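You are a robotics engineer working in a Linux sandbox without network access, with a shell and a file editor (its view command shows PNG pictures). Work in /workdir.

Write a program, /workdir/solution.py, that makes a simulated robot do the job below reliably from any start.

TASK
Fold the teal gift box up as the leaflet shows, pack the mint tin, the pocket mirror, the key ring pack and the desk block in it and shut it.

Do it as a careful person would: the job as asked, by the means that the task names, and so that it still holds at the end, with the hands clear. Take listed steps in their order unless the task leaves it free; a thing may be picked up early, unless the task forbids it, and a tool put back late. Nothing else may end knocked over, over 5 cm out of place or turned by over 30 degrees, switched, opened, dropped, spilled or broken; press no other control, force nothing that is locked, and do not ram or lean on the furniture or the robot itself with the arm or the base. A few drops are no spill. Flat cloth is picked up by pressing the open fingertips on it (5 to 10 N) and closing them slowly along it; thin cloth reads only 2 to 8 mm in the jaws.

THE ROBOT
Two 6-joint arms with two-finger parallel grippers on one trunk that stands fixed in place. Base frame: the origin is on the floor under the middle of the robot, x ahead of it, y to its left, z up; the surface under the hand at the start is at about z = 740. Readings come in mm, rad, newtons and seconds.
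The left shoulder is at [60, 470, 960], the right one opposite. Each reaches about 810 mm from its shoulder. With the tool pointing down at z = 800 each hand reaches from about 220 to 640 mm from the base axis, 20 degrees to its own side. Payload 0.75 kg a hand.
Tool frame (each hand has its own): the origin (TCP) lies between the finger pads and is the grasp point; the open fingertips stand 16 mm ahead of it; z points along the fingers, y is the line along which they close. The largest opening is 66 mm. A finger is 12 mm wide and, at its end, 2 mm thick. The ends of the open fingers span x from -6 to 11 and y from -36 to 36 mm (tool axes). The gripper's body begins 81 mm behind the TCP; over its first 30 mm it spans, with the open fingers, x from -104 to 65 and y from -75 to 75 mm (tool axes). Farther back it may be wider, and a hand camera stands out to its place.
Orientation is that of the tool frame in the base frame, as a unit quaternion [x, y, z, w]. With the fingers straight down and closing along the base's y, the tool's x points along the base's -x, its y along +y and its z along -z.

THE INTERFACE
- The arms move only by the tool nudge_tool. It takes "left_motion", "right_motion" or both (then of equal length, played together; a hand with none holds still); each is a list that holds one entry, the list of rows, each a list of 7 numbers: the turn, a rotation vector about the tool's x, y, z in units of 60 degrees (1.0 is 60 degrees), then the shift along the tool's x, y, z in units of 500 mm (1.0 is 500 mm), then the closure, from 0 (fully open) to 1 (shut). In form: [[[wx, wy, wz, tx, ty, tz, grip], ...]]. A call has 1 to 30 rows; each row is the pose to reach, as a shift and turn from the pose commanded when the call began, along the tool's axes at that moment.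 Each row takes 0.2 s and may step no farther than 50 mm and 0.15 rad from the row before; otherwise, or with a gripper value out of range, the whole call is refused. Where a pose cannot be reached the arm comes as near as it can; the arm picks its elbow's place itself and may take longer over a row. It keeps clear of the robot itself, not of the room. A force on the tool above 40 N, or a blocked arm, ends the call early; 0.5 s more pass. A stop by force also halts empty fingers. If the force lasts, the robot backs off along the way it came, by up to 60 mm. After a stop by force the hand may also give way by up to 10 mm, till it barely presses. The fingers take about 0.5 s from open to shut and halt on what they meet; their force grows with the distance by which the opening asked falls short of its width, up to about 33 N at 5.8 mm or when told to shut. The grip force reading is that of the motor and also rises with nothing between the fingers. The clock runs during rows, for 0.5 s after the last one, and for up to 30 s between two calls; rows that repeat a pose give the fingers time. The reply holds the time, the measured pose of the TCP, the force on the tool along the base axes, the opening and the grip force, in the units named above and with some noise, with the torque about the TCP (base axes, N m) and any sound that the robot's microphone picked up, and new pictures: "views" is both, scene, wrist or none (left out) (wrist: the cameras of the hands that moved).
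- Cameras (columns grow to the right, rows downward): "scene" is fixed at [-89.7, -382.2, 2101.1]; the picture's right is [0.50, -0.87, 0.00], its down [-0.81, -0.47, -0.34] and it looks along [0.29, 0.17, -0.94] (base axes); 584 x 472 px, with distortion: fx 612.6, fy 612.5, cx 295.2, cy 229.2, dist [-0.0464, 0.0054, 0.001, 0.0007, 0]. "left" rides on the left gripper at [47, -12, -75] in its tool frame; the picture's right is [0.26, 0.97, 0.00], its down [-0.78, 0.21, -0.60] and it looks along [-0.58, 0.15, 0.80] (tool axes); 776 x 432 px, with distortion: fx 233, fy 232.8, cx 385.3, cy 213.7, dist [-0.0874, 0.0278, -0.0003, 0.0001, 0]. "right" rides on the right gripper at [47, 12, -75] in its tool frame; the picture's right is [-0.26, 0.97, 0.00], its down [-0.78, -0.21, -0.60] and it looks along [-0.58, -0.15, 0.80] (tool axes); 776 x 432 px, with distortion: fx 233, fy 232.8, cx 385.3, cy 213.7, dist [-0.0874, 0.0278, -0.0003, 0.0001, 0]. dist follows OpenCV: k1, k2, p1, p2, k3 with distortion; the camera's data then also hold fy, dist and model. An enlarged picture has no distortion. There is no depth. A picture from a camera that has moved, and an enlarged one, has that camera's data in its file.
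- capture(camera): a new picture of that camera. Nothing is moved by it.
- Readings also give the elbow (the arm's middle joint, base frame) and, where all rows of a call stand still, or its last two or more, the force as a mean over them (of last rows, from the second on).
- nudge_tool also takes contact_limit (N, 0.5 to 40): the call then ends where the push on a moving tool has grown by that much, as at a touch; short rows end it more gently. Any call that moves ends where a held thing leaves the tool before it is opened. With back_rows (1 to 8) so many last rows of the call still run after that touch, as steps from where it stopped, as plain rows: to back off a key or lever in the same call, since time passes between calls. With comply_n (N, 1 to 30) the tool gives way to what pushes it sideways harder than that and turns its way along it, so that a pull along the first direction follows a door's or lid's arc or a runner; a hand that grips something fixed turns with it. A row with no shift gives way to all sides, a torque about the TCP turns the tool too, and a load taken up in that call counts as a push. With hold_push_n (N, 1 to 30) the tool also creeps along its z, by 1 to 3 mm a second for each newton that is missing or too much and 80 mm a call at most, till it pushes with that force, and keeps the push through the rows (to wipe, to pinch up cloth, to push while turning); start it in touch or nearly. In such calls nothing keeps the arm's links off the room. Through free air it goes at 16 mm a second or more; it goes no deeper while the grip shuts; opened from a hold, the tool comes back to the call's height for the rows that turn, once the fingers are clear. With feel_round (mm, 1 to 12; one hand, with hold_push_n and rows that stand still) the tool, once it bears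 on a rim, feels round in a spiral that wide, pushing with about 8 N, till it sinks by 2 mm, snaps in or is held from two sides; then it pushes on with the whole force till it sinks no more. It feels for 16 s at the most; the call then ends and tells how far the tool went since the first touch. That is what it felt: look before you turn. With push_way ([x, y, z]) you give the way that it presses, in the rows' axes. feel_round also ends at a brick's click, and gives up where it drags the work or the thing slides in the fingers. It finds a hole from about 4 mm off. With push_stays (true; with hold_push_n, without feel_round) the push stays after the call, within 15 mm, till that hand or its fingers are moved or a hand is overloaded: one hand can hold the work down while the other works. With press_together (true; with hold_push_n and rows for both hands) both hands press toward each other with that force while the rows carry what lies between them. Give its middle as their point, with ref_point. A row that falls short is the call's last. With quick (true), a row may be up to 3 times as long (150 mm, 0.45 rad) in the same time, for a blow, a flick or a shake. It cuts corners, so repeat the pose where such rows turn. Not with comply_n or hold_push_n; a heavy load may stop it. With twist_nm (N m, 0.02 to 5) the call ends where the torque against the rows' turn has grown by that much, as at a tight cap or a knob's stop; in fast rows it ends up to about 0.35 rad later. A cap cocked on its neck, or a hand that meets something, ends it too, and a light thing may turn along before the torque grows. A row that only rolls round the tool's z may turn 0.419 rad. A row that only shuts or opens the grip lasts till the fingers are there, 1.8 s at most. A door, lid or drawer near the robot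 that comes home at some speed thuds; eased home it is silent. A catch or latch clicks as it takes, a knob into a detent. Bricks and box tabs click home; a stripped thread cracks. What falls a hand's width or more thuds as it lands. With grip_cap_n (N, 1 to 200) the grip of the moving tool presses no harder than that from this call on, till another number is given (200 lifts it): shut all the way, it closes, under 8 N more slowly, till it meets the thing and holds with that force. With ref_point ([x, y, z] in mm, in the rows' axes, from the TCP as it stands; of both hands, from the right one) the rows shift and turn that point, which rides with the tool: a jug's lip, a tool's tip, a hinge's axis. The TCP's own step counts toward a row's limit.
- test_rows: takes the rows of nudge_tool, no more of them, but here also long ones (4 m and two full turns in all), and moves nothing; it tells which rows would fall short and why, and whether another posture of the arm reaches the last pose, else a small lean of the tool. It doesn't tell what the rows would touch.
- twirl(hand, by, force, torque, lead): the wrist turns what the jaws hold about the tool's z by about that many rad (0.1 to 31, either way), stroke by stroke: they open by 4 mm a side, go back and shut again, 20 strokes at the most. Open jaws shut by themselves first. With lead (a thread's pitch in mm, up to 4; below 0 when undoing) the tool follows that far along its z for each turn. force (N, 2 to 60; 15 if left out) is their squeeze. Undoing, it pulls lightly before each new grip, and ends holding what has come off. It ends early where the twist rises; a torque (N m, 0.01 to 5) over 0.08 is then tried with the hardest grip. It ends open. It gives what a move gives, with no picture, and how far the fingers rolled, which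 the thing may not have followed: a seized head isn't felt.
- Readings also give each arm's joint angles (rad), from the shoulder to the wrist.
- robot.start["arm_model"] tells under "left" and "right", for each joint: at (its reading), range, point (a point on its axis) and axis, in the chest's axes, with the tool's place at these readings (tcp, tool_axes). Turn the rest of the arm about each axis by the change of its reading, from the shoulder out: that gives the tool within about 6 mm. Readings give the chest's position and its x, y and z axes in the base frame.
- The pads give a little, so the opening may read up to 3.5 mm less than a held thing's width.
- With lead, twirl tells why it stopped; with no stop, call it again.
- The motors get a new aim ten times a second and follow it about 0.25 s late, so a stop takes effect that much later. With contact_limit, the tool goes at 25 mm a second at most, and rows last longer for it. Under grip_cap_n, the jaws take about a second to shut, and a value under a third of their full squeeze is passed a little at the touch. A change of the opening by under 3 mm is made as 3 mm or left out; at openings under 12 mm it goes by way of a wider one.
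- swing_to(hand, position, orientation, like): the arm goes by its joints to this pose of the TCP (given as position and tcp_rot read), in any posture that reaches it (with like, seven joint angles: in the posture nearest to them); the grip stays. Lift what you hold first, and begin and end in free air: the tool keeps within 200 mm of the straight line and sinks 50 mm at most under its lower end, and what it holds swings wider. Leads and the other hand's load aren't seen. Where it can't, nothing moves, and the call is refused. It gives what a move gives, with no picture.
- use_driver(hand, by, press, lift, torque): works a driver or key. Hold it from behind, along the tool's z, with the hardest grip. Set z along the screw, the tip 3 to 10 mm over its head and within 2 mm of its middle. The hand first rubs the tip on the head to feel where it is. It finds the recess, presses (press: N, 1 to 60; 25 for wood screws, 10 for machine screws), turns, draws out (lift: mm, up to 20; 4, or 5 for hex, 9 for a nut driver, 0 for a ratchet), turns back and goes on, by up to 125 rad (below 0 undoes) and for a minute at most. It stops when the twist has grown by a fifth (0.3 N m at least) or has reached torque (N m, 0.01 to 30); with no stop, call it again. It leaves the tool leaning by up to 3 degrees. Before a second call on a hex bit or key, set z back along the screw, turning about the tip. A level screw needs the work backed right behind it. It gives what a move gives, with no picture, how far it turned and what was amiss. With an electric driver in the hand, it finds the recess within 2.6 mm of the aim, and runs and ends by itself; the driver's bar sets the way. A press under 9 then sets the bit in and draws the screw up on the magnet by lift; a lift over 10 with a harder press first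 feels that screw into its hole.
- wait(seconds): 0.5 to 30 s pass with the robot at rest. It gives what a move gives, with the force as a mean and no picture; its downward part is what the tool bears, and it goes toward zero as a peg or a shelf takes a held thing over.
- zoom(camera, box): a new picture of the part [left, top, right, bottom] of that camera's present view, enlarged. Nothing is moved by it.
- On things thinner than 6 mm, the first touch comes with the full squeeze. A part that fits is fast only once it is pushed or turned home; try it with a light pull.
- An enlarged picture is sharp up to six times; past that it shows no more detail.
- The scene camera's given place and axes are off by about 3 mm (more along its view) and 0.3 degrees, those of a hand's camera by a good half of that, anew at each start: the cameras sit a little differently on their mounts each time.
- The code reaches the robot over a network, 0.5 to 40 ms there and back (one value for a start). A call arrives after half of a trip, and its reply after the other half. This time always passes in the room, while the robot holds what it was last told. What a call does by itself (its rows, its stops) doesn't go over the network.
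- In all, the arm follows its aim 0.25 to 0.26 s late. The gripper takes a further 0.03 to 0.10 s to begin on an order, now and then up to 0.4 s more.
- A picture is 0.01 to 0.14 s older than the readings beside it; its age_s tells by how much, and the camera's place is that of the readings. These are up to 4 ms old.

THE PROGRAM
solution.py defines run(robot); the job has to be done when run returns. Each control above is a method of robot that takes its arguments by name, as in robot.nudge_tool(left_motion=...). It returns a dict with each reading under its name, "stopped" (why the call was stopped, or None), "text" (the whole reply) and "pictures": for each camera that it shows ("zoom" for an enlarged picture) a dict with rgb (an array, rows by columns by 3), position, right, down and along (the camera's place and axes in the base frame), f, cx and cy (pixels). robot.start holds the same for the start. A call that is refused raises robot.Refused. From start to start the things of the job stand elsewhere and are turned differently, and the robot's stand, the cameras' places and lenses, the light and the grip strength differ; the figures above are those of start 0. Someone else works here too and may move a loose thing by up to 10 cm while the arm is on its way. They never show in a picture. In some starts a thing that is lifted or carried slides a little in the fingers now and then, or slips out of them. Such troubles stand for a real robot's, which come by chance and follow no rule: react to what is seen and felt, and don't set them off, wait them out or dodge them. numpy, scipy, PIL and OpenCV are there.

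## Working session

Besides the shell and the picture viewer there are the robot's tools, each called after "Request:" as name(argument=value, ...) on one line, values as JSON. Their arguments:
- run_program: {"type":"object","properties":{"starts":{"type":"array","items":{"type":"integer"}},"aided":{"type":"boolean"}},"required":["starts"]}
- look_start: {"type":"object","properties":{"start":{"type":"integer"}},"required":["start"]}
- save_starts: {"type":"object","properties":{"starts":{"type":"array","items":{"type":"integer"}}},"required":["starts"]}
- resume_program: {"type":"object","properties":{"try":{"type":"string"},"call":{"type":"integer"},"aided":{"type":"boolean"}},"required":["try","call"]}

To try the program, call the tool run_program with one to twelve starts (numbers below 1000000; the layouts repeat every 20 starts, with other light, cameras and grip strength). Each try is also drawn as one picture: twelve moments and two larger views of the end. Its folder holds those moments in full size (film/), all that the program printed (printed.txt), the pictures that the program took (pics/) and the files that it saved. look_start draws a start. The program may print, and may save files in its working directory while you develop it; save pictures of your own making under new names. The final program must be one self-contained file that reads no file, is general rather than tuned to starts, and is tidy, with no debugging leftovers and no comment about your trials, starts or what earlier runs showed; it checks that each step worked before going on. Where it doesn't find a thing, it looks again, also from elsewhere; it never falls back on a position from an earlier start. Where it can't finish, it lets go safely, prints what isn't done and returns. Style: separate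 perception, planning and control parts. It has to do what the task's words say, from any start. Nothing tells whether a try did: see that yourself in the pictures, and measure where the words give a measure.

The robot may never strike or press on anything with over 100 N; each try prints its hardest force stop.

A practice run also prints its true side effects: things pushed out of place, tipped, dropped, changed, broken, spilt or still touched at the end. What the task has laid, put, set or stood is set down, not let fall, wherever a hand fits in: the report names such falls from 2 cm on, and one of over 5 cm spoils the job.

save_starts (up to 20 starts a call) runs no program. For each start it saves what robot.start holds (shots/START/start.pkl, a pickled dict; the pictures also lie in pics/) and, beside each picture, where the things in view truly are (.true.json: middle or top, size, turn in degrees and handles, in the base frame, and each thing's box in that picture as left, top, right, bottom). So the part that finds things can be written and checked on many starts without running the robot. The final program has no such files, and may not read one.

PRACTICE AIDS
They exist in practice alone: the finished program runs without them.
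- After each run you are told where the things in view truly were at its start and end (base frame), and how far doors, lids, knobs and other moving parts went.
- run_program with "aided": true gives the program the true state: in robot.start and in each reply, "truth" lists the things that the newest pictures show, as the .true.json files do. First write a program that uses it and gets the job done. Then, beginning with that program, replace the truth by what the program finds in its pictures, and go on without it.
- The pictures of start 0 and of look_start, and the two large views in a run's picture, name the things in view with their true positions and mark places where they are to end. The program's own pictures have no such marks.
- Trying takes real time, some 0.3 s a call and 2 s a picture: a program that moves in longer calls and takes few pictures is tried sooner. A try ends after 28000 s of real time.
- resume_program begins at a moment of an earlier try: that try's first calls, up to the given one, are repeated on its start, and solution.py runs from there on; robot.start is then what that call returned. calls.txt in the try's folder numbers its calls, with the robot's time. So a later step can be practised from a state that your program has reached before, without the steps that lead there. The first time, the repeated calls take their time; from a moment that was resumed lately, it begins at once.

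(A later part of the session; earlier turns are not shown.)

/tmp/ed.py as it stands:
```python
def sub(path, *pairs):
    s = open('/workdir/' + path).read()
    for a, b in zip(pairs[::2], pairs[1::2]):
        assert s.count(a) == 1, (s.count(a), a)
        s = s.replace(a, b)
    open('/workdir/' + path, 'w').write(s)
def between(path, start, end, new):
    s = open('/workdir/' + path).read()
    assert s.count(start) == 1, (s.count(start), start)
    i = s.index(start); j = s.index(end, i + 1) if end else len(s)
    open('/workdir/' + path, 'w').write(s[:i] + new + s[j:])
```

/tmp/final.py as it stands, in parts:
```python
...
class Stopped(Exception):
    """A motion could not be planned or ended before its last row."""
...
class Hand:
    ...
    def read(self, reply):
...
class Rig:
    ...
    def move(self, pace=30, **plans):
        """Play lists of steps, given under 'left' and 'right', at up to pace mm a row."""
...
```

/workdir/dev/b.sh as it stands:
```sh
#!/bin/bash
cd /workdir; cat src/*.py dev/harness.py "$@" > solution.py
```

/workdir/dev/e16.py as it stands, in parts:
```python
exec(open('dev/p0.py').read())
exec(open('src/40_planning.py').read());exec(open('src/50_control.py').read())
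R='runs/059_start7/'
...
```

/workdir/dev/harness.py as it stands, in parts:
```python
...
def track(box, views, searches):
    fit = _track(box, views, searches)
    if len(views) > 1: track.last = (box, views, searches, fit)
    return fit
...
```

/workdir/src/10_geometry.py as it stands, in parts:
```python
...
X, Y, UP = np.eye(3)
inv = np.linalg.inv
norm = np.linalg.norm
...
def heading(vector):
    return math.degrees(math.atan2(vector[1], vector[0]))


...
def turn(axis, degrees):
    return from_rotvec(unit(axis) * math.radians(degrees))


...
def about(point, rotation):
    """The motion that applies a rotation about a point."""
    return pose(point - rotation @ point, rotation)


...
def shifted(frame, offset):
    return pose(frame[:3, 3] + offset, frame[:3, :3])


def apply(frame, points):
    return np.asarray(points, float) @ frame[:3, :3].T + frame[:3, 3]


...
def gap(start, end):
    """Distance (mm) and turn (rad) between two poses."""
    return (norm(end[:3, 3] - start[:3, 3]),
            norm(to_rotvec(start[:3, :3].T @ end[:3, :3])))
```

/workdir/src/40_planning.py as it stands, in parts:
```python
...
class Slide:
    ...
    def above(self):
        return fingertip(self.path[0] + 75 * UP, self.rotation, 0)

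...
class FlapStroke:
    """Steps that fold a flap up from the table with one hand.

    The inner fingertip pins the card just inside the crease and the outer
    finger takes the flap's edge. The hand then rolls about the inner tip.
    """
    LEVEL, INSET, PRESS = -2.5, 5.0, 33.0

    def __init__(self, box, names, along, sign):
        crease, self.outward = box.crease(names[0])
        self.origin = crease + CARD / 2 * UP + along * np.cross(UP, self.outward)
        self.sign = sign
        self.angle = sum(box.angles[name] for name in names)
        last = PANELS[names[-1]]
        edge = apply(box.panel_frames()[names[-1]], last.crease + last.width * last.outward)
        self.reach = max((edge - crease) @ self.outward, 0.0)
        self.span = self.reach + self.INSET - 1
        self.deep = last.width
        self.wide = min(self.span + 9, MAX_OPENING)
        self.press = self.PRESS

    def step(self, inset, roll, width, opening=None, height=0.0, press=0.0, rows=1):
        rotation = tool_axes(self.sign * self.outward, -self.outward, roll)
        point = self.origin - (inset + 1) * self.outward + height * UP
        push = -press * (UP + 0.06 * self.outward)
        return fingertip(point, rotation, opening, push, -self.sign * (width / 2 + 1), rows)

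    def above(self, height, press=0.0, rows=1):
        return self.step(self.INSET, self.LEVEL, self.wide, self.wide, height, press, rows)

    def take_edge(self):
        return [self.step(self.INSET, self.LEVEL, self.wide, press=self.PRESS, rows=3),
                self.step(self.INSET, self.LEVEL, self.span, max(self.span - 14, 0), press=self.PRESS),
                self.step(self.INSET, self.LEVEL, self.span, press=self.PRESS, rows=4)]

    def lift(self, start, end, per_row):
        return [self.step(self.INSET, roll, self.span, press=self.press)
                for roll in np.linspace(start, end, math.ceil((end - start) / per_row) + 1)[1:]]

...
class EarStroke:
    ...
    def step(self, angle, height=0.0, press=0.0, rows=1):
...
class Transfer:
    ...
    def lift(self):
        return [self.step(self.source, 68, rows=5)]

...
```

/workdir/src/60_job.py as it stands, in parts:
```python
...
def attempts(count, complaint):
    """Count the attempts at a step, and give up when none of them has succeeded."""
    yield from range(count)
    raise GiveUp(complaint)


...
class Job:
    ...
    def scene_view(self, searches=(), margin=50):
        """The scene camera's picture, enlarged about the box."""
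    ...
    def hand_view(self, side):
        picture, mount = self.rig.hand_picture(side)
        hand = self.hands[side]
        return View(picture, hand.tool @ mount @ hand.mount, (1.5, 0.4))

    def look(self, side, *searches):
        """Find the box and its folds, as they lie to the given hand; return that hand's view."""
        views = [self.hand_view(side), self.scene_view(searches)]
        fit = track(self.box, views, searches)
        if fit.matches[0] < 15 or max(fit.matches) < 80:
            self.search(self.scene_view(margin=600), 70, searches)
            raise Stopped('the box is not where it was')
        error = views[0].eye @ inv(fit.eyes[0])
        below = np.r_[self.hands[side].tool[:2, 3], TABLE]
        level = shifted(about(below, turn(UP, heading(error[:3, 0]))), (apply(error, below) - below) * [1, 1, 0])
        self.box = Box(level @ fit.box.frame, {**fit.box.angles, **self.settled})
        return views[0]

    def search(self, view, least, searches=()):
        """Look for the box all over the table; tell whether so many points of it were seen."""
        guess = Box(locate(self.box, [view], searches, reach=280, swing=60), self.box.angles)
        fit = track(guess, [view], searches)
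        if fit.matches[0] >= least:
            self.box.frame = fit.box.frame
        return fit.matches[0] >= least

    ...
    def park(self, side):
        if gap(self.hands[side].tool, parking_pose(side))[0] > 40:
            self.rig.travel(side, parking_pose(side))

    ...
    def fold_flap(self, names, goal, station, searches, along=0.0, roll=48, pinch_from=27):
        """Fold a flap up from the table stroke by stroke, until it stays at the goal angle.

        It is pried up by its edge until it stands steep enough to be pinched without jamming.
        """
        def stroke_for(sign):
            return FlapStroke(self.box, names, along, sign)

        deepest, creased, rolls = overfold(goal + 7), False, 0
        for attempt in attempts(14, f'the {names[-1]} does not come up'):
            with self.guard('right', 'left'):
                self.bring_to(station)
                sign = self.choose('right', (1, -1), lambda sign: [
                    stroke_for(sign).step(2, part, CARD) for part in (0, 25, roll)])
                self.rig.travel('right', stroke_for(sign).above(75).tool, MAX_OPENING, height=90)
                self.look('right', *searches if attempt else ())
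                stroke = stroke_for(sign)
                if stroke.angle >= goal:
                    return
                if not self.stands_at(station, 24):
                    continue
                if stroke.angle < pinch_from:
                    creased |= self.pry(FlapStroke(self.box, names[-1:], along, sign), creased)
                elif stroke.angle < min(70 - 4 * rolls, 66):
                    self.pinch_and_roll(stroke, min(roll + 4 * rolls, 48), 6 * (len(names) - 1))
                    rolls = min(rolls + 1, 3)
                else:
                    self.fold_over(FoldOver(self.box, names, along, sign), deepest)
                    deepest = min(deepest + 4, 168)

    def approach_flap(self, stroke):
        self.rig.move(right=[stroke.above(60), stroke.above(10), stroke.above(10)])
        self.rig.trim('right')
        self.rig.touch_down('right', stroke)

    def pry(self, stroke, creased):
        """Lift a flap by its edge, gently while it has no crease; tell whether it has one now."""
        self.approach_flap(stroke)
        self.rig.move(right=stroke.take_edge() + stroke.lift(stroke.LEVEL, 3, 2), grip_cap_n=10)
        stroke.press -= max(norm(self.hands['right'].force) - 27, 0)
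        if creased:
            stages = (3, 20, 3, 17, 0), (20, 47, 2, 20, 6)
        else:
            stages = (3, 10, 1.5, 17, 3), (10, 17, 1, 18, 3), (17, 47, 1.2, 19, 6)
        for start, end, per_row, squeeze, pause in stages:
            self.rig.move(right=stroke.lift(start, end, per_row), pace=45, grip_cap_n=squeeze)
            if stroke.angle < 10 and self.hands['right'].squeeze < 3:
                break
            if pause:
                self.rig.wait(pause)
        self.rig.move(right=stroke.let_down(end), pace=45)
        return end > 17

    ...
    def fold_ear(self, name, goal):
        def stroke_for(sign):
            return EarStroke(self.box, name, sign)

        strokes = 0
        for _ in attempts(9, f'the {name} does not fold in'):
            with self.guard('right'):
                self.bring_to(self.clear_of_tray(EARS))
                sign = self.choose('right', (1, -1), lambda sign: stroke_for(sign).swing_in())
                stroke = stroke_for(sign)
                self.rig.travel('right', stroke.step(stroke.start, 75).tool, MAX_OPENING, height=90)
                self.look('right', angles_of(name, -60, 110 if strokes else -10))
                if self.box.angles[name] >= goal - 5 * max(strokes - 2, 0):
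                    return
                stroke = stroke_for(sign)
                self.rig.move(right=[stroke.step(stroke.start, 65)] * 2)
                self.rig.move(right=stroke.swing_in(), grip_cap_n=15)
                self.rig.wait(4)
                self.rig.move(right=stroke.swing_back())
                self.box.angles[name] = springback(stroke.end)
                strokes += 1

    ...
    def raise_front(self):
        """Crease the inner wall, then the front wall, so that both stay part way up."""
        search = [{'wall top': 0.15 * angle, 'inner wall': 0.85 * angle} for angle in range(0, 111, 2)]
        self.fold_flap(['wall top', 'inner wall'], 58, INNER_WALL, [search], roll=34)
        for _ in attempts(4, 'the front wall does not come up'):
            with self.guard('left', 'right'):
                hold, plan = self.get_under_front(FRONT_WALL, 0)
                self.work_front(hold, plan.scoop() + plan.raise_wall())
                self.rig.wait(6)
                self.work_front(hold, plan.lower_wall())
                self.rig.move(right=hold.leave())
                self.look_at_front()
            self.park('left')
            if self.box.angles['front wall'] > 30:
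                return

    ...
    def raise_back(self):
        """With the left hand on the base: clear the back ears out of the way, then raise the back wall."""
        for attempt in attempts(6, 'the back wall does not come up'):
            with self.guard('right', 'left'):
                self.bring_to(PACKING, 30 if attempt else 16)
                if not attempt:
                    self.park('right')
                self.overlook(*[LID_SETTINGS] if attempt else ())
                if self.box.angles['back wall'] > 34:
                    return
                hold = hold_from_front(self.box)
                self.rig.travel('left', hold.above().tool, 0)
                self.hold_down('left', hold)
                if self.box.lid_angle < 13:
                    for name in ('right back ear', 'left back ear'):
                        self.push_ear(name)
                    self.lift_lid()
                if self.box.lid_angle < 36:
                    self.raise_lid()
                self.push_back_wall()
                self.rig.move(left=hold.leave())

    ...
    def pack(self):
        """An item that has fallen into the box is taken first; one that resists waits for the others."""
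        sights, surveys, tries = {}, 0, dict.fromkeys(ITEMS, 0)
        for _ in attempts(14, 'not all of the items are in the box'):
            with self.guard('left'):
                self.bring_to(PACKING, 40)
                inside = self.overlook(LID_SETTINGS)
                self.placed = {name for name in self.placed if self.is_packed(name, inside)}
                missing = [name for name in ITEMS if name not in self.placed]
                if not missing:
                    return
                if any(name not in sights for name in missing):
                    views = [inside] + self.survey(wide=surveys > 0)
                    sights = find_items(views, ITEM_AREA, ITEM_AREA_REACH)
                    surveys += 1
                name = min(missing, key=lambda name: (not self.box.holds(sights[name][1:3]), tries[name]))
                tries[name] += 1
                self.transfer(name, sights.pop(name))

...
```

```bash
cd /workdir; python3 - <<'E'
exec(open('dev/ed.py').read())
J='src/60_job.py'
between(J,'''    def look(self, side, *searches):''','''        error = views[0].eye @ inv(fit.eyes[0])''','''    def look(self, side, *searches):
        """Find the box and its folds, as they lie to the given hand; return that hand's view.

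        If the hand's camera sees little of the box, the scene camera has to find it in its old place.
        """
        views = [self.hand_view(side), self.scene_view(searches)]
        fit = track(self.box, views, searches)
        strayed = gap(fit.box.frame, self.box.frame)[0] > 25
        if max(fit.matches) < 80 or (strayed and fit.matches[0] < 15):
            if not self.search(self.scene_view(margin=600), 70, searches):
                self.park(side)
                self.search(self.scene_view(margin=600), 70, searches)
            raise Stopped('the box is not where it was')
''')
sub(J,"attempts(14, f'the {names[-1]} does not come up')","attempts(24, f'the {names[-1]} does not come up')",
"""        self.approach_flap(stroke)
        self.rig.move(right=stroke.take_edge() + stroke.lift(stroke.LEVEL, 3, 2), grip_cap_n=10)
        stroke.press -= max(norm(self.hands['right'].force) - 27, 0)
""","""        right = self.hands['right']
        self.approach_flap(stroke)
        self.rig.move(right=[stroke.above(0, stroke.press, rows=3)])
        stroke.press += np.clip(27 - norm(right.force), 0, 12)
        self.rig.move(right=stroke.take_edge() + stroke.lift(stroke.LEVEL, 3, 2), grip_cap_n=10)
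        stroke.press -= max(norm(right.force) - 27, 0)
""","if stroke.angle < 10 and self.hands['right'].squeeze < 3:","if stroke.angle < 10 and right.squeeze < 3:",
"attempts(9, f'the {name} does not fold in')","attempts(12, f'the {name} does not fold in')",
"attempts(4, 'the front wall does not come up')","attempts(6, 'the front wall does not come up')",
"attempts(6, 'the back wall does not come up')","attempts(8, 'the back wall does not come up')",
"attempts(14, 'not all of the items are in the box')","attempts(18, 'not all of the items are in the box')")
P='src/40_planning.py'
between(P,"    def take_edge(self):","    def lift(self, start, end, per_row):",'''    def take_edge(self):
        return [self.above(0, self.press),
                self.step(self.INSET, self.LEVEL, self.span, max(self.span - 14, 0), press=self.press),
                self.step(self.INSET, self.LEVEL, self.span, press=self.press, rows=4)]

''')
sub(P,"LEVEL, INSET, PRESS = -2.5, 5.0, 33.0","LEVEL, INSET = -2.5, 5.0","        self.press = self.PRESS\n","        self.press = 33.0\n")
E
cat dev/ed.py; sed -n '/def look(/,/def search/p' src/60_job.py; grep -n "PRESS" src/40_planning.py src/60_job.py | head -30; awk 'length>112{print FILENAME":"FNR}' src/*.py
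```

```text
def sub(path, *pairs):
    s = open('/workdir/' + path).read()
    for a, b in zip(pairs[::2], pairs[1::2]):
        assert s.count(a) == 1, (s.count(a), a)
        s = s.replace(a, b)
    open('/workdir/' + path, 'w').write(s)
def between(path, start, end, new):
    s = open('/workdir/' + path).read()
    assert s.count(start) == 1, (s.count(start), start)
    i = s.index(start); j = s.index(end, i + 1) if end else len(s)
    open('/workdir/' + path, 'w').write(s[:i] + new + s[j:])
    def look(self, side, *searches):
        """Find the box and its folds, as they lie to the given hand; return that hand's view.

        If the hand's camera sees little of the box, the scene camera has to find it in its old place.
        """
        views = [self.hand_view(side), self.scene_view(searches)]
        fit = track(self.box, views, searches)
        strayed = gap(fit.box.frame, self.box.frame)[0] > 25
        if max(fit.matches) < 80 or (strayed and fit.matches[0] < 15):
            if not self.search(self.scene_view(margin=600), 70, searches):
                self.park(side)
                self.search(self.scene_view(margin=600), 70, searches)
            raise Stopped('the box is not where it was')
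        error = views[0].eye @ inv(fit.eyes[0])
        below = np.r_[self.hands[side].tool[:2, 3], TABLE]
        level = shifted(about(below, turn(UP, heading(error[:3, 0]))), (apply(error, below) - below) * [1, 1, 0])
        self.box = Box(level @ fit.box.frame, {**fit.box.angles, **self.settled})
        return views[0]

    def search(self, view, least, searches=()):
src/40_planning.py:46:    PRESS = 9.0
src/40_planning.py:51:        self.down = -self.PRESS * UP
src/40_planning.py:52:        self.pull = self.down + 0.4 * self.PRESS * unit(self.path[-1] - self.path[0] + 1e-6)
src/40_planning.py:205:    PRESS = 24.0
src/40_planning.py:236:        return ([self.step(self.start, 5, rows=5), self.step(self.start, 0, self.PRESS, rows=3)]
src/40_planning.py:237:                + self.sweep(self.start, self.end - 7, self.PRESS))
src/40_planning.py:241:        return (self.sweep(self.end - 7, free, self.PRESS)
src/60_job.py:102
```

```bash
cd /workdir; python3 - <<'E'
exec(open('dev/ed.py').read())
sub('src/60_job.py',"""        level = shifted(about(below, turn(UP, heading(error[:3, 0]))), (apply(error, below) - below) * [1, 1, 0])
""","""        drift = (apply(error, below) - below) * [1, 1, 0]
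        level = shifted(about(below, turn(UP, heading(error[:3, 0]))), drift)
""")
E
dev/b.sh; time python3 dev/dry.py 3 2>&1 | tail -8
```

```text
3 sim 960 ['\n', 'DONE\n']
real	0m8.451s
user	0m8.450s
sys	0m0.128s
```

Request:
run_program(starts=[102,108,24,30,122,128,113,114,115,116,118,119], aided=true)

```text
start 102: the program ran to its end; ended at 2013 s after 1007 calls; force stops 2, the hardest at 40 N; side effects: none; picture: runs/072_start102/film.png
truly, at the start (base frame, mm): teal gift box middle [350.0, -127.0, 741.0], turned 167.0 degrees; mint tin middle [372.0, 222.0, 752.0], turned -30.0 degrees; teal gift box inside top [350.0, -129.0, 743.0], turned 167.0 degrees; pocket mirror middle [496.0, 267.0, 752.0], turned -13.0 degrees; key ring pack middle [425.0, 309.0, 752.0], turned -36.0 degrees; desk block middle [440.0, 179.0, 752.0], turned -37.0 degrees; order tray middle [434.0, 244.0, 744.0], turned -33.0 degrees; teal gift box front wall middle [378.0, -3.0, 741.0], turned to -0.0 degrees (shut 90.0, open 0.0); teal gift box wall top middle [385.0, 24.0, 741.0], turned to -0.0 degrees (shut 90.0, open 0.0); teal gift box inner wall middle [391.0, 51.0, 741.0], turned to 0.0 degrees (shut 90.0, open 0.0); teal gift box right front ear middle [260.0, 24.0, 741.0], turned to -0.0 degrees (shut 90.0, open 0.0); teal gift box right side middle [231.0, -100.0, 741.0], turned to 0.0 degrees (shut 90.0, open 0.0); teal gift box left front ear middle [497.0, -30.0, 741.0], turned to -0.0 degrees (shut 90.0, open 0.0); teal gift box left side middle [469.0, -154.0, 741.0], turned to 0.0 degrees (shut 90.0, open 0.0); white printed t-shirt middle [486.0, 516.0, 764.0], its own corners (two of the hem, then the upper outer ends) [[479.0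, 545.0, 741.0], [467.0, 523.0, 741.0], [509.0, 466.0, 741.0], [406.0, 532.0, 747.0]], the middle of its top edge [547.0, 516.0, 750.0], 23% lying open; teal gift box back wall middle [322.0, -251.0, 741.0], turned to -0.0 degrees (shut 90.0, open 0.0)
truly, at the end (base frame, mm): teal gift box middle [327.0, -127.0, 741.0], turned -170.0 degrees; teal gift box inside top [327.0, -129.0, 743.0], turned -170.0 degrees; teal gift box right back ear middle [276.0, -235.0, 766.0], turned to 90.3 degrees (shut 90.0, open 0.0); teal gift box back wall middle [344.0, -228.0, 767.0], turned to 87.7 degrees (shut 90.0, open 0.0); teal gift box lid middle [328.0, -134.0, 788.0], turned to 94.3 degrees (shut 90.0, open 0.0); teal gift box right lid wing middle [238.0, -147.0, 768.0], turned to 93.4 degrees (shut 90.0, open 0.0); order tray middle [437.0, 241.0, 744.0], turned -33.0 degrees; teal gift box right side middle [232.0, -143.0, 767.0], turned to 90.3 degrees (shut 90.0, open 0.0); teal gift box left lid wing middle [417.0, -116.0, 768.0], turned to 94.2 degrees (shut 90.0, open 0.0); teal gift box left side middle [422.0, -111.0, 767.0], turned to 89.8 degrees (shut 90.0, open 0.0); white printed t-shirt middle [486.0, 516.0, 764.0], its own corners (two of the hem, then the upper outer ends) [[479.0, 545.0, 741.0], [467.0, 523.0, 741.0], [509.0, 466.0, 741.0], [406.0, 532.0, 747.0]], the middle of its top edge [547.0, 516.0, 750.0], 23% lying open; teal gift box wall top middle [310.0, -30.0, 791.0], turned to 92.0 degrees (shut 90.0, open 0.0); teal gift box lid flap middle [312.0, -38.0, 764.0], turned to 85.5 degrees (shut 90.0, open 0.0); teal gift box inner wall middle [311.0, -34.0, 767.0], turned to 87.1 degrees (shut 90.0, open 0.0); teal gift box front wall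 middle [310.0, -27.0, 767.0], turned to 89.4 degrees (shut 90.0, open 0.0)
truly, parts that move: teal gift box front wall turns from 90 (shut) to 0 (open) degrees: -0 at the start, -0.1 to 90.6 on the way, 89.4 at the end; teal gift box wall top turns from 90 (shut) to 0 (open) degrees: -0 at the start, -0.2 to 95 on the way, 92 at the end; teal gift box inner wall turns from 90 (shut) to 0 (open) degrees: 0 at the start, 0 to 132.3 on the way, 87.1 at the end; teal gift box right front ear turns from 90 (shut) to 0 (open) degrees: -0 at the start, -49.2 to 146.4 on the way, 89.6 at the end; teal gift box right side turns from 90 (shut) to 0 (open) degrees: 0 at the start, 0 to 151.9 on the way, 90.3 at the end; teal gift box left front ear turns from 90 (shut) to 0 (open) degrees: -0 at the start, -42.2 to 140 on the way, 89.6 at the end; teal gift box left side turns from 90 (shut) to 0 (open) degrees: 0 at the start, 0 to 150.1 on the way, 89.8 at the end; teal gift box back wall turns from 90 (shut) to 0 (open) degrees: -0 at the start, -1.3 to 90.7 on the way, 87.7 at the end

start 108: the program ran to its end; ended at 1705 s after 821 calls; force stops 0; side effects: none; picture: runs/072_start108/film.png
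truly, at the start (base frame, mm): teal gift box middle [359.0, -233.0, 741.0], turned 151.0 degrees; mint tin middle [393.0, 227.0, 752.0], turned -140.0 degrees; teal gift box inside top [358.0, -235.0, 743.0], turned 151.0 degrees; pocket mirror middle [393.0, 96.0, 752.0], turned -123.0 degrees; key ring pack middle [457.0, 147.0, 752.0], turned -146.0 degrees; desk block middle [330.0, 179.0, 752.0], turned -147.0 degrees; teal gift box front wall middle [421.0, -123.0, 741.0], turned to -0.0 degrees (shut 90.0, open 0.0); teal gift box wall top middle [435.0, -98.0, 741.0], turned to -0.0 degrees (shut 90.0, open 0.0); teal gift box right side middle [253.0, -174.0, 741.0], turned to 0.0 degrees (shut 90.0, open 0.0); teal gift box inner wall middle [449.0, -74.0, 741.0], turned to 0.0 degrees (shut 90.0, open 0.0); teal gift box right front ear middle [316.0, -63.0, 741.0], turned to -0.0 degrees (shut 90.0, open 0.0); teal gift box left side middle [465.0, -293.0, 741.0], turned to 0.0 degrees (shut 90.0, open 0.0); teal gift box left front ear middle [528.0, -182.0, 741.0], turned to -0.0 degrees (shut 90.0, open 0.0); order tray middle [393.0, 162.0, 744.0], turned -143.0 degrees; teal gift box back wall middle [297.0, -344.0, 741.0], turned to -0.0 degrees (shut 90.0, open 0.0); teal gift box right back ear middle [192.0, -284.0, 741.0], turned to 0.0 degrees (shut 90.0, open 0.0)
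truly, at the end (base frame, mm): teal gift box middle [335.0, -125.0, 741.0], turned -169.0 degrees; teal gift box inside top [335.0, -127.0, 743.0], turned -169.0 degrees; teal gift box right back ear middle [286.0, -235.0, 767.0], turned to 89.5 degrees (shut 90.0, open 0.0); teal gift box back wall middle [354.0, -226.0, 767.0], turned to 87.9 degrees (shut 90.0, open 0.0); white printed t-shirt middle [436.0, 416.0, 764.0], its own corners (two of the hem, then the upper outer ends) [[429.0, 445.0, 741.0], [417.0, 423.0, 741.0], [459.0, 366.0, 741.0], [356.0, 432.0, 747.0]], the middle of its top edge [497.0, 416.0, 750.0], 23% lying open; teal gift box lid middle [336.0, -132.0, 788.0], turned to 94.0 degrees (shut 90.0, open 0.0); teal gift box right lid wing middle [247.0, -146.0, 768.0], turned to 95.0 degrees (shut 90.0, open 0.0); teal gift box right side middle [240.0, -143.0, 767.0], turned to 89.5 degrees (shut 90.0, open 0.0); order tray middle [391.0, 159.0, 744.0], turned -143.0 degrees; teal gift box left lid wing middle [426.0, -112.0, 768.0], turned to 90.0 degrees (shut 90.0, open 0.0); teal gift box left side middle [430.0, -107.0, 767.0], turned to 89.6 degrees (shut 90.0, open 0.0); teal gift box wall top middle [316.0, -28.0, 792.0], turned to 88.4 degrees (shut 90.0, open 0.0); teal gift box right front ear middle [250.0, -41.0, 767.0], turned to 89.6 degrees (shut 90.0, open 0.0); teal gift box lid flap middle [318.0, -36.0, 764.0], turned to 85.8 degrees (shut 90.0, open 0.0); teal gift box inner wall middle [317.0, -32.0, 767.0], turned to 90.8 degrees (shut 90.0, open 0.0); teal gift box front wall middle [316.0, -25.0, 767.0], turned to 89.4 degrees (shut 90.0, open 0.0)
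truly, parts that move: teal gift box front wall turns from 90 (shut) to 0 (open) degrees: -0 at the start, -0.1 to 90.6 on the way, 89.4 at the end; teal gift box wall top turns from 90 (shut) to 0 (open) degrees: -0 at the start, -0.1 to 90.8 on the way, 88.4 at the end; teal gift box right side turns from 90 (shut) to 0 (open) degrees: 0 at the start, 0 to 149.1 on the way, 89.5 at the end; teal gift box inner wall turns from 90 (shut) to 0 (open) degrees: 0 at the start, 0 to 123.7 on the way, 90.8 at the end; teal gift box right front ear turns from 90 (shut) to 0 (open) degrees: -0 at the start, -38.2 to 146.8 on the way, 89.6 at the end; teal gift box left side turns from 90 (shut) to 0 (open) degrees: 0 at the start, 0 to 150.7 on the way, 89.6 at the end; teal gift box left front ear turns from 90 (shut) to 0 (open) degrees: -0 at the start, -43.8 to 137.4 on the way, 89.6 at the end; teal gift box back wall turns from 90 (shut) to 0 (open) degrees: -0 at the start, -0.7 to 90.5 on the way, 87.9 at the end

start 24: the program ran to its end; ended at 1709 s after 829 calls; force stops 4, the hardest at 40 N; side effects: none; picture: runs/072_start24/film.png
truly, at the start (base frame, mm): teal gift box middle [328.0, -100.0, 741.0], turned 165.0 degrees; mint tin middle [298.0, 260.0, 752.0], turned -87.0 degrees; teal gift box inside top [328.0, -102.0, 743.0], turned 165.0 degrees; pocket mirror middle [402.0, 180.0, 752.0], turned -70.0 degrees; key ring pack middle [400.0, 262.0, 752.0], turned -93.0 degrees; desk block middle [298.0, 180.0, 752.0], turned -94.0 degrees; order tray middle [350.0, 220.0, 744.0], turned -90.0 degrees; teal gift box right side middle [211.0, -69.0, 741.0], turned to 0.0 degrees (shut 90.0, open 0.0); teal gift box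 front wall middle [361.0, 22.0, 741.0], turned to -0.0 degrees (shut 90.0, open 0.0); teal gift box right front ear middle [243.0, 54.0, 741.0], turned to -0.0 degrees (shut 90.0, open 0.0); teal gift box wall top middle [368.0, 50.0, 741.0], turned to -0.0 degrees (shut 90.0, open 0.0); teal gift box back wall middle [296.0, -223.0, 741.0], turned to -0.0 degrees (shut 90.0, open 0.0); teal gift box inner wall middle [375.0, 77.0, 741.0], turned to 0.0 degrees (shut 90.0, open 0.0); teal gift box right back ear middle [179.0, -191.0, 741.0], turned to 0.0 degrees (shut 90.0, open 0.0); teal gift box left side middle [446.0, -131.0, 741.0], turned to 0.0 degrees (shut 90.0, open 0.0); teal gift box left front ear middle [478.0, -8.0, 741.0], turned to -0.0 degrees (shut 90.0, open 0.0)
truly, at the end (base frame, mm): teal gift box inside top [336.0, -129.0, 743.0], turned -169.0 degrees; teal gift box right back ear middle [287.0, -234.0, 767.0], turned to 94.8 degrees (shut 90.0, open 0.0); teal gift box back wall middle [356.0, -227.0, 767.0], turned to 88.2 degrees (shut 90.0, open 0.0); order tray middle [351.0, 217.0, 744.0], turned -90.0 degrees; teal gift box lid middle [337.0, -133.0, 788.0], turned to 93.7 degrees (shut 90.0, open 0.0); teal gift box right lid wing middle [247.0, -148.0, 768.0], turned to 92.2 degrees (shut 90.0, open 0.0); teal gift box right side middle [241.0, -146.0, 767.0], turned to 89.7 degrees (shut 90.0, open 0.0); white printed t-shirt middle [436.0, 515.0, 764.0], its own corners (two of the hem, then the upper outer ends) [[429.0, 545.0, 741.0], [417.0, 523.0, 741.0], [460.0, 466.0, 741.0], [356.0, 531.0, 747.0]], the middle of its top edge [497.0, 516.0, 750.0], 23% lying open; teal gift box left lid wing middle [426.0, -113.0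, 768.0], turned to 93.6 degrees (shut 90.0, open 0.0); teal gift box left side middle [431.0, -108.0, 767.0], turned to 89.6 degrees (shut 90.0, open 0.0); teal gift box wall top middle [317.0, -30.0, 792.0], turned to 90.1 degrees (shut 90.0, open 0.0); teal gift box right front ear middle [251.0, -43.0, 767.0], turned to 89.6 degrees (shut 90.0, open 0.0); teal gift box lid flap middle [318.0, -38.0, 764.0], turned to 86.2 degrees (shut 90.0, open 0.0); teal gift box inner wall middle [317.0, -34.0, 767.0], turned to 89.1 degrees (shut 90.0, open 0.0); teal gift box front wall middle [316.0, -27.0, 767.0], turned to 89.4 degrees (shut 90.0, open 0.0); gift box leaflet middle [673.0, -112.0, 873.0], turned -79.0 degrees
truly, parts that move: teal gift box right side turns from 90 (shut) to 0 (open) degrees: 0 at the start, 0 to 155.7 on the way, 89.7 at the end; teal gift box front wall turns from 90 (shut) to 0 (open) degrees: -0 at the start, -0.1 to 90.6 on the way, 89.4 at the end; teal gift box right front ear turns from 90 (shut) to 0 (open) degrees: -0 at the start, -62.5 to 148.9 on the way, 89.6 at the end; teal gift box wall top turns from 90 (shut) to 0 (open) degrees: -0 at the start, -0.5 to 92.3 on the way, 90.1 at the end; teal gift box back wall turns from 90 (shut) to 0 (open) degrees: -0 at the start, -0.6 to 90.7 on the way, 88.2 at the end; teal gift box inner wall turns from 90 (shut) to 0 (open) degrees: 0 at the start, 0 to 124 on the way, 89.1 at the end; teal gift box right back ear turns from 90 (shut) to 0 (open) degrees: 0 at the start, -62.5 to 162.7 on the way, 94.8 at the end; teal gift box left side turns from 90 (shut) to 0 (open) degrees: 0 at the start, 0 to 148 on the way, 89.6 at the end

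start 30: the program ran to its end; ended at 1597 s after 748 calls; force stops 0; side effects: none; picture: runs/072_start30/film.png
truly, at the start (base frame, mm): teal gift box middle [406.0, -191.0, 741.0], turned 162.0 degrees; mint tin middle [429.0, 176.0, 752.0], turned -10.0 degrees; teal gift box inside top [405.0, -192.0, 743.0], turned 162.0 degrees; pocket mirror middle [531.0, 258.0, 752.0], turned 7.0 degrees; key ring pack middle [451.0, 276.0, 752.0], turned -16.0 degrees; desk block middle [507.0, 157.0, 752.0], turned -17.0 degrees; order tray middle [480.0, 217.0, 744.0], turned -13.0 degrees; teal gift box right front ear middle [329.0, -32.0, 741.0], turned to -0.0 degrees (shut 90.0, open 0.0); teal gift box front wall middle [445.0, -70.0, 741.0], turned to -0.0 degrees (shut 90.0, open 0.0); teal gift box wall top middle [454.0, -43.0, 741.0], turned to -0.0 degrees (shut 90.0, open 0.0); teal gift box right side middle [290.0, -153.0, 741.0], turned to 0.0 degrees (shut 90.0, open 0.0); teal gift box inner wall middle [462.0, -17.0, 741.0], turned to 0.0 degrees (shut 90.0, open 0.0); white printed t-shirt middle [536.0, 465.0, 764.0], its own corners (two of the hem, then the upper outer ends) [[529.0, 495.0, 741.0], [517.0, 473.0, 741.0], [560.0, 416.0, 741.0], [456.0, 481.0, 747.0]], the middle of its top edge [597.0, 466.0, 750.0], 23% lying open; teal gift box left front ear middle [561.0, -107.0, 741.0], turned to -0.0 degrees (shut 90.0, open 0.0); teal gift box right back ear middle [251.0, -273.0, 741.0], turned to 0.0 degrees (shut 90.0, open 0.0); teal gift box left side middle [521.0, -228.0, 741.0], turned to 0.0 degrees (shut 90.0, open 0.0)
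truly, at the end (base frame, mm): teal gift box middle [329.0, -120.0, 741.0], turned -169.0 degrees; teal gift box inside top [330.0, -122.0, 743.0], turned -169.0 degrees; teal gift box back wall middle [349.0, -221.0, 767.0], turned to 88.4 degrees (shut 90.0, open 0.0); teal gift box lid middle [331.0, -127.0, 788.0], turned to 93.6 degrees (shut 90.0, open 0.0); teal gift box right lid wing middle [241.0, -142.0, 768.0], turned to 92.2 degrees (shut 90.0, open 0.0); teal gift box right side middle [234.0, -139.0, 767.0], turned to 89.6 degrees (shut 90.0, open 0.0); order tray middle [478.0, 218.0, 744.0], turned -13.0 degrees; teal gift box left lid wing middle [420.0, -106.0, 768.0], turned to 90.2 degrees (shut 90.0, open 0.0); teal gift box left side middle [424.0, -102.0, 767.0], turned to 89.5 degrees (shut 90.0, open 0.0); white printed t-shirt middle [536.0, 465.0, 764.0], its own corners (two of the hem, then the upper outer ends) [[529.0, 495.0, 741.0], [517.0, 473.0, 741.0], [560.0, 416.0, 741.0], [456.0, 481.0, 747.0]], the middle of its top edge [597.0, 466.0, 750.0], 23% lying open; teal gift box wall top middle [310.0, -24.0, 792.0], turned to 89.0 degrees (shut 90.0, open 0.0); teal gift box right front ear middle [244.0, -37.0, 767.0], turned to 89.6 degrees (shut 90.0, open 0.0); teal gift box lid flap middle [312.0, -32.0, 764.0], turned to 86.3 degrees (shut 90.0, open 0.0); teal gift box inner wall middle [311.0, -28.0, 767.0], turned to 90.2 degrees (shut 90.0, open 0.0); teal gift box front wall middle [310.0, -21.0, 767.0], turned to 89.4 degrees (shut 90.0, open 0.0)
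truly, parts that move: teal gift box right front ear turns from 90 (shut) to 0 (open) degrees: -0 at the start, -50.1 to 138.4 on the way, 89.6 at the end; teal gift box front wall turns from 90 (shut) to 0 (open) degrees: -0 at the start, -0.3 to 90.6 on the way, 89.4 at the end; teal gift box wall top turns from 90 (shut) to 0 (open) degrees: -0 at the start, -0.2 to 91.5 on the way, 89 at the end; teal gift box right side turns from 90 (shut) to 0 (open) degrees: 0 at the start, 0 to 151.5 on the way, 89.6 at the end; teal gift box inner wall turns from 90 (shut) to 0 (open) degrees: 0 at the start, 0 to 122.3 on the way, 90.2 at the end; teal gift box left front ear turns from 90 (shut) to 0 (open) degrees: -0 at the start, -50.6 to 135.8 on the way, 89.6 at the end; teal gift box right back ear turns from 90 (shut) to 0 (open) degrees: 0 at the start, -50.1 to 159.6 on the way, 91.5 at the end; teal gift box left side turns from 90 (shut) to 0 (open) degrees: 0 at the start, 0 to 152.5 on the way, 89.5 at the end

start 122: the program ran to its end; ended at 1711 s after 845 calls; force stops 1, the hardest at 40 N; side effects: none; picture: runs/072_start122/film.png
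truly, at the start (base frame, mm): teal gift box middle [350.0, -127.0, 741.0], turned 167.0 degrees; mint tin middle [372.0, 222.0, 752.0], turned -30.0 degrees; teal gift box inside top [350.0, -129.0, 743.0], turned 167.0 degrees; pocket mirror middle [496.0, 267.0, 752.0], turned -13.0 degrees; key ring pack middle [425.0, 309.0, 752.0], turned -36.0 degrees; desk block middle [440.0, 179.0, 752.0], turned -37.0 degrees; teal gift box right side middle [231.0, -100.0, 741.0], turned to 0.0 degrees (shut 90.0, open 0.0); teal gift box right front ear middle [260.0, 24.0, 741.0], turned to -0.0 degrees (shut 90.0, open 0.0); teal gift box front wall middle [378.0, -3.0, 741.0], turned to -0.0 degrees (shut 90.0, open 0.0); teal gift box wall top middle [385.0, 24.0, 741.0], turned to -0.0 degrees (shut 90.0, open 0.0); teal gift box inner wall middle [391.0, 51.0, 741.0], turned to 0.0 degrees (shut 90.0, open 0.0); order tray middle [434.0, 244.0, 744.0], turned -33.0 degrees; teal gift box right back ear middle [203.0, -223.0, 741.0], turned to 0.0 degrees (shut 90.0, open 0.0); teal gift box back wall middle [322.0, -251.0, 741.0], turned to -0.0 degrees (shut 90.0, open 0.0); teal gift box left side middle [469.0, -154.0, 741.0], turned to 0.0 degrees (shut 90.0, open 0.0); teal gift box left front ear middle [497.0, -30.0, 741.0], turned to -0.0 degrees (shut 90.0, open 0.0)
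truly, at the end (base frame, mm): teal gift box middle [330.0, -120.0, 741.0], turned -169.0 degrees; mint tin middle [372.0, 222.0, 752.0], turned -30.0 degrees; teal gift box inside top [330.0, -122.0, 743.0], turned -169.0 degrees; pocket mirror middle [496.0, 267.0, 752.0], turned -13.0 degrees; key ring pack middle [425.0, 309.0, 752.0], turned -36.0 degrees; desk block middle [440.0, 179.0, 752.0], turned -37.0 degrees; teal gift box wall top middle [311.0, -23.0, 792.0], turned to 90.0 degrees (shut 90.0, open 0.0); teal gift box inner wall middle [312.0, -27.0, 767.0], turned to 89.2 degrees (shut 90.0, open 0.0); teal gift box front wall middle [311.0, -20.0, 767.0], turned to 89.4 degrees (shut 90.0, open 0.0); teal gift box lid flap middle [394.0, -460.0, 813.0], turned to 59.1 degrees (shut 90.0, open 0.0); teal gift box right side middle [235.0, -138.0, 767.0], turned to 89.4 degrees (shut 90.0, open 0.0); teal gift box left front ear middle [378.0, -11.0, 767.0], turned to 89.6 degrees (shut 90.0, open 0.0); teal gift box left side middle [425.0, -102.0, 767.0], turned to 89.2 degrees (shut 90.0, open 0.0); teal gift box right back ear middle [280.0, -229.0, 767.0], turned to 91.1 degrees (shut 90.0, open 0.0); teal gift box lid middle [375.0, -360.0, 773.0], turned to -1.5 degrees (shut 90.0, open 0.0); teal gift box left lid wing middle [464.0, -343.0, 793.0], turned to 94.0 degrees (shut 90.0, open 0.0)
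truly, parts that move: teal gift box right side turns from 90 (shut) to 0 (open) degrees: 0 at the start, 0 to 150.1 on the way, 89.4 at the end; teal gift box right front ear turns from 90 (shut) to 0 (open) degrees: -0 at the start, -45.1 to 146.4 on the way, 89.6 at the end; teal gift box front wall turns from 90 (shut) to 0 (open) degrees: -0 at the start, -0.1 to 90.6 on the way, 89.4 at the end; teal gift box wall top turns from 90 (shut) to 0 (open) degrees: -0 at the start, -0.1 to 92.9 on the way, 90 at the end; teal gift box inner wall turns from 90 (shut) to 0 (open) degrees: 0 at the start, 0 to 122.2 on the way, 89.2 at the end; teal gift box right back ear turns from 90 (shut) to 0 (open) degrees: 0 at the start, -45.1 to 157.1 on the way, 91.1 at the end; teal gift box back wall turns from 90 (shut) to 0 (open) degrees: -0 at the start, -1.3 to 13.4 on the way, 13.4 at the end; teal gift box left side turns from 90 (shut) to 0 (open) degrees: 0 at the start, 0 to 150.8 on the way, 89.2 at the end

start 128: the program ran to its end; ended at 1977 s after 954 calls; force stops 0; side effects: none; picture: runs/072_start128/film.png
truly, at the start (base frame, mm): teal gift box middle [359.0, -233.0, 741.0], turned 151.0 degrees; mint tin middle [393.0, 227.0, 752.0], turned -140.0 degrees; teal gift box inside top [358.0, -235.0, 743.0], turned 151.0 degrees; pocket mirror middle [393.0, 96.0, 752.0], turned -123.0 degrees; key ring pack middle [457.0, 147.0, 752.0], turned -146.0 degrees; desk block middle [330.0, 179.0, 752.0], turned -147.0 degrees; teal gift box front wall middle [421.0, -123.0, 741.0], turned to -0.0 degrees (shut 90.0, open 0.0); teal gift box wall top middle [435.0, -98.0, 741.0], turned to -0.0 degrees (shut 90.0, open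 0.0); teal gift box inner wall middle [449.0, -74.0, 741.0], turned to 0.0 degrees (shut 90.0, open 0.0); teal gift box right side middle [253.0, -174.0, 741.0], turned to 0.0 degrees (shut 90.0, open 0.0); teal gift box right front ear middle [316.0, -63.0, 741.0], turned to -0.0 degrees (shut 90.0, open 0.0); order tray middle [393.0, 162.0, 744.0], turned -143.0 degrees; teal gift box left side middle [465.0, -293.0, 741.0], turned to 0.0 degrees (shut 90.0, open 0.0); teal gift box left front ear middle [528.0, -182.0, 741.0], turned to -0.0 degrees (shut 90.0, open 0.0); teal gift box back wall middle [297.0, -344.0, 741.0], turned to -0.0 degrees (shut 90.0, open 0.0); teal gift box right back ear middle [192.0, -284.0, 741.0], turned to 0.0 degrees (shut 90.0, open 0.0)
truly, at the end (base frame, mm): teal gift box middle [333.0, -124.0, 741.0], turned -170.0 degrees; teal gift box inside top [333.0, -125.0, 743.0], turned -170.0 degrees; teal gift box right back ear middle [281.0, -229.0, 767.0], turned to 97.1 degrees (shut 90.0, open 0.0); teal gift box back wall middle [350.0, -224.0, 767.0], turned to 88.5 degrees (shut 90.0, open 0.0); white printed t-shirt middle [436.0, 416.0, 764.0], its own corners (two of the hem, then the upper outer ends) [[429.0, 445.0, 741.0], [417.0, 423.0, 741.0], [459.0, 366.0, 741.0], [356.0, 432.0, 747.0]], the middle of its top edge [497.0, 416.0, 750.0], 23% lying open; teal gift box lid middle [334.0, -130.0, 788.0], turned to 93.5 degrees (shut 90.0, open 0.0); teal gift box right lid wing middle [245.0, -142.0, 768.0], turned to 96.2 degrees (shut 90.0, open 0.0); teal gift box right side middle [237.0, -140.0, 767.0], turned to 89.8 degrees (shut 90.0, open 0.0); order tray middle [401.0, 155.0, 744.0], turned -142.0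 degrees; teal gift box left lid wing middle [423.0, -111.0, 768.0], turned to 92.4 degrees (shut 90.0, open 0.0); teal gift box left side middle [428.0, -107.0, 767.0], turned to 89.6 degrees (shut 90.0, open 0.0); teal gift box wall top middle [316.0, -26.0, 791.0], turned to 90.8 degrees (shut 90.0, open 0.0); teal gift box right front ear middle [249.0, -38.0, 767.0], turned to 89.6 degrees (shut 90.0, open 0.0); teal gift box lid flap middle [317.0, -34.0, 764.0], turned to 86.5 degrees (shut 90.0, open 0.0); teal gift box inner wall middle [316.0, -30.0, 767.0], turned to 88.3 degrees (shut 90.0, open 0.0); teal gift box front wall middle [315.0, -23.0, 767.0], turned to 89.4 degrees (shut 90.0, open 0.0)
truly, parts that move: teal gift box front wall turns from 90 (shut) to 0 (open) degrees: -0 at the start, -0.1 to 90.6 on the way, 89.4 at the end; teal gift box wall top turns from 90 (shut) to 0 (open) degrees: -0 at the start, -0.9 to 92.8 on the way, 90.8 at the end; teal gift box inner wall turns from 90 (shut) to 0 (open) degrees: 0 at the start, 0 to 124.1 on the way, 88.3 at the end; teal gift box right side turns from 90 (shut) to 0 (open) degrees: 0 at the start, 0 to 158.1 on the way, 89.8 at the end; teal gift box right front ear turns from 90 (shut) to 0 (open) degrees: -0 at the start, -69.8 to 141.5 on the way, 89.6 at the end; teal gift box left side turns from 90 (shut) to 0 (open) degrees: 0 at the start, 0 to 147.3 on the way, 89.6 at the end; teal gift box left front ear turns from 90 (shut) to 0 (open) degrees: -0 at the start, -30.1 to 134.7 on the way, 89.6 at the end; teal gift box back wall turns from 90 (shut) to 0 (open) degrees: -0 at the start, -0.2 to 90.8 on the way, 88.5 at the end

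start 113: the program ran to its end; ended at 1633 s after 787 calls; force stops 3, the hardest at 41 N; side effects: none; picture: runs/072_start113/film.png
truly, at the start (base frame, mm): teal gift box middle [417.0, -102.0, 741.0], turned 159.0 degrees; mint tin middle [398.0, 260.0, 752.0], turned -87.0 degrees; teal gift box inside top [416.0, -104.0, 743.0], turned 159.0 degrees; pocket mirror middle [502.0, 180.0, 752.0], turned -70.0 degrees; key ring pack middle [500.0, 262.0, 752.0], turned -93.0 degrees; desk block middle [398.0, 180.0, 752.0], turned -94.0 degrees; teal gift box right side middle [303.0, -59.0, 741.0], turned to 0.0 degrees (shut 90.0, open 0.0); teal gift box right back ear middle [259.0, -177.0, 741.0], turned to 0.0 degrees (shut 90.0, open 0.0); teal gift box right front ear middle [349.0, 60.0, 741.0], turned to -0.0 degrees (shut 90.0, open 0.0); teal gift box back wall middle [372.0, -220.0, 741.0], turned to -0.0 degrees (shut 90.0, open 0.0); teal gift box front wall middle [462.0, 17.0, 741.0], turned to -0.0 degrees (shut 90.0, open 0.0); teal gift box wall top middle [472.0, 43.0, 741.0], turned to -0.0 degrees (shut 90.0, open 0.0); teal gift box left side middle [531.0, -145.0, 741.0], turned to 0.0 degrees (shut 90.0, open 0.0); teal gift box inner wall middle [482.0, 69.0, 741.0], turned to 0.0 degrees (shut 90.0, open 0.0); order tray middle [450.0, 220.0, 744.0], turned -90.0 degrees; teal gift box left back ear middle [486.0, -263.0, 741.0], turned to 0.0 degrees (shut 90.0, open 0.0)
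truly, at the end (base frame, mm): teal gift box middle [328.0, -122.0, 741.0], turned -169.0 degrees; teal gift box inside top [328.0, -123.0, 743.0], turned -169.0 degrees; teal gift box back wall middle [348.0, -222.0, 767.0], turned to 87.8 degrees (shut 90.0, open 0.0); teal gift box lid middle [329.0, -128.0, 788.0], turned to 94.2 degrees (shut 90.0, open 0.0); teal gift box right lid wing middle [240.0, -143.0, 768.0], turned to 94.8 degrees (shut 90.0, open 0.0); teal gift box right side middle [233.0, -140.0, 767.0], turned to 89.7 degrees (shut 90.0, open 0.0); order tray middle [450.0, 219.0, 744.0], turned -90.0 degrees; teal gift box left lid wing middle [417.0, -108.0, 768.0], turned to 95.6 degrees (shut 90.0, open 0.0); teal gift box left side middle [423.0, -103.0, 767.0], turned to 89.7 degrees (shut 90.0, open 0.0); teal gift box wall top middle [309.0, -25.0, 791.0], turned to 92.0 degrees (shut 90.0, open 0.0); teal gift box right front ear middle [243.0, -38.0, 767.0], turned to 89.6 degrees (shut 90.0, open 0.0); teal gift box lid flap middle [310.0, -33.0, 764.0], turned to 85.6 degrees (shut 90.0, open 0.0); teal gift box inner wall middle [309.0, -29.0, 767.0], turned to 87.2 degrees (shut 90.0, open 0.0); teal gift box front wall middle [308.0, -22.0, 767.0], turned to 89.4 degrees (shut 90.0, open 0.0); white printed t-shirt middle [536.0, 516.0, 764.0], its own corners (two of the hem, then the upper outer ends) [[529.0, 545.0, 741.0], [517.0, 523.0, 741.0], [559.0, 466.0, 741.0], [456.0, 532.0, 747.0]], the middle of its top edge [597.0, 516.0, 750.0], 23% lying open
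truly, parts that move: teal gift box right side turns from 90 (shut) to 0 (open) degrees: 0 at the start, 0 to 150.4 on the way, 89.7 at the end; teal gift box right back ear turns from 90 (shut) to 0 (open) degrees: 0 at the start, -44 to 156.9 on the way, 91.3 at the end; teal gift box right front ear turns from 90 (shut) to 0 (open) degrees: -0 at the start, -44 to 143.9 on the way, 89.6 at the end; teal gift box back wall turns from 90 (shut) to 0 (open) degrees: -0 at the start, -1.3 to 90.6 on the way, 87.8 at the end; teal gift box front wall turns from 90 (shut) to 0 (open) degrees: -0 at the start, -0.1 to 90.8 on the way, 89.4 at the end; teal gift box wall top turns from 90 (shut) to 0 (open) degrees: -0 at the start, -0.2 to 94.8 on the way, 92 at the end; teal gift box left side turns from 90 (shut) to 0 (open) degrees: 0 at the start, 0 to 149.5 on the way, 89.7 at the end; teal gift box inner wall turns from 90 (shut) to 0 (open) degrees: 0 at the start, 0 to 123.2 on the way, 87.2 at the end

start 114: the program ran to its end; ended at 1649 s after 787 calls; force stops 1, the hardest at 40 N; side effects: none; picture: runs/072_start114/film.png
truly, at the start (base frame, mm): teal gift box middle [384.0, -36.0, 741.0], turned -177.0 degrees; mint tin middle [348.0, 310.0, 752.0], turned -87.0 degrees; teal gift box inside top [384.0, -38.0, 743.0], turned -177.0 degrees; pocket mirror middle [452.0, 230.0, 752.0], turned -70.0 degrees; key ring pack middle [450.0, 312.0, 752.0], turned -93.0 degrees; desk block middle [348.0, 230.0, 752.0], turned -94.0 degrees; teal gift box right side middle [263.0, -41.0, 741.0], turned to 0.0 degrees (shut 90.0, open 0.0); teal gift box right front ear middle [257.0, 86.0, 741.0], turned to -0.0 degrees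 (shut 90.0, open 0.0); teal gift box front wall middle [379.0, 91.0, 741.0], turned to -0.0 degrees (shut 90.0, open 0.0); teal gift box wall top middle [377.0, 119.0, 741.0], turned to -0.0 degrees (shut 90.0, open 0.0); teal gift box inner wall middle [376.0, 147.0, 741.0], turned to 0.0 degrees (shut 90.0, open 0.0); teal gift box right back ear middle [269.0, -167.0, 741.0], turned to 0.0 degrees (shut 90.0, open 0.0); teal gift box back wall middle [390.0, -163.0, 741.0], turned to -0.0 degrees (shut 90.0, open 0.0); teal gift box left side middle [506.0, -30.0, 741.0], turned to 0.0 degrees (shut 90.0, open 0.0); teal gift box left front ear middle [500.0, 97.0, 741.0], turned to -0.0 degrees (shut 90.0, open 0.0); order tray middle [400.0, 270.0, 744.0], turned -90.0 degrees
truly, at the end (base frame, mm): teal gift box middle [328.0, -124.0, 741.0], turned -170.0 degrees; teal gift box inside top [328.0, -126.0, 743.0], turned -170.0 degrees; teal gift box back wall middle [345.0, -225.0, 767.0], turned to 87.9 degrees (shut 90.0, open 0.0); order tray middle [400.0, 264.0, 744.0], turned -90.0 degrees; teal gift box lid middle [329.0, -131.0, 788.0], turned to 94.0 degrees (shut 90.0, open 0.0); teal gift box right lid wing middle [237.0, -144.0, 768.0], turned to 89.4 degrees (shut 90.0, open 0.0); teal gift box right side middle [232.0, -141.0, 767.0], turned to 89.6 degrees (shut 90.0, open 0.0); teal gift box left lid wing middle [418.0, -113.0, 768.0], turned to 93.2 degrees (shut 90.0, open 0.0); teal gift box left side middle [423.0, -108.0, 767.0], turned to 89.7 degrees (shut 90.0, open 0.0); teal gift box wall top middle [311.0, -27.0, 792.0], turned to 88.9 degrees (shut 90.0, open 0.0); teal gift box right front ear middle [244.0, -39.0, 767.0],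 turned to 89.6 degrees (shut 90.0, open 0.0); teal gift box lid flap middle [312.0, -35.0, 764.0], turned to 85.8 degrees (shut 90.0, open 0.0); teal gift box inner wall middle [311.0, -31.0, 767.0], turned to 90.3 degrees (shut 90.0, open 0.0); white printed t-shirt middle [486.0, 565.0, 764.0], its own corners (two of the hem, then the upper outer ends) [[479.0, 595.0, 741.0], [467.0, 573.0, 741.0], [510.0, 516.0, 741.0], [406.0, 581.0, 747.0]], the middle of its top edge [547.0, 566.0, 750.0], 23% lying open; teal gift box front wall middle [310.0, -24.0, 767.0], turned to 89.4 degrees (shut 90.0, open 0.0)
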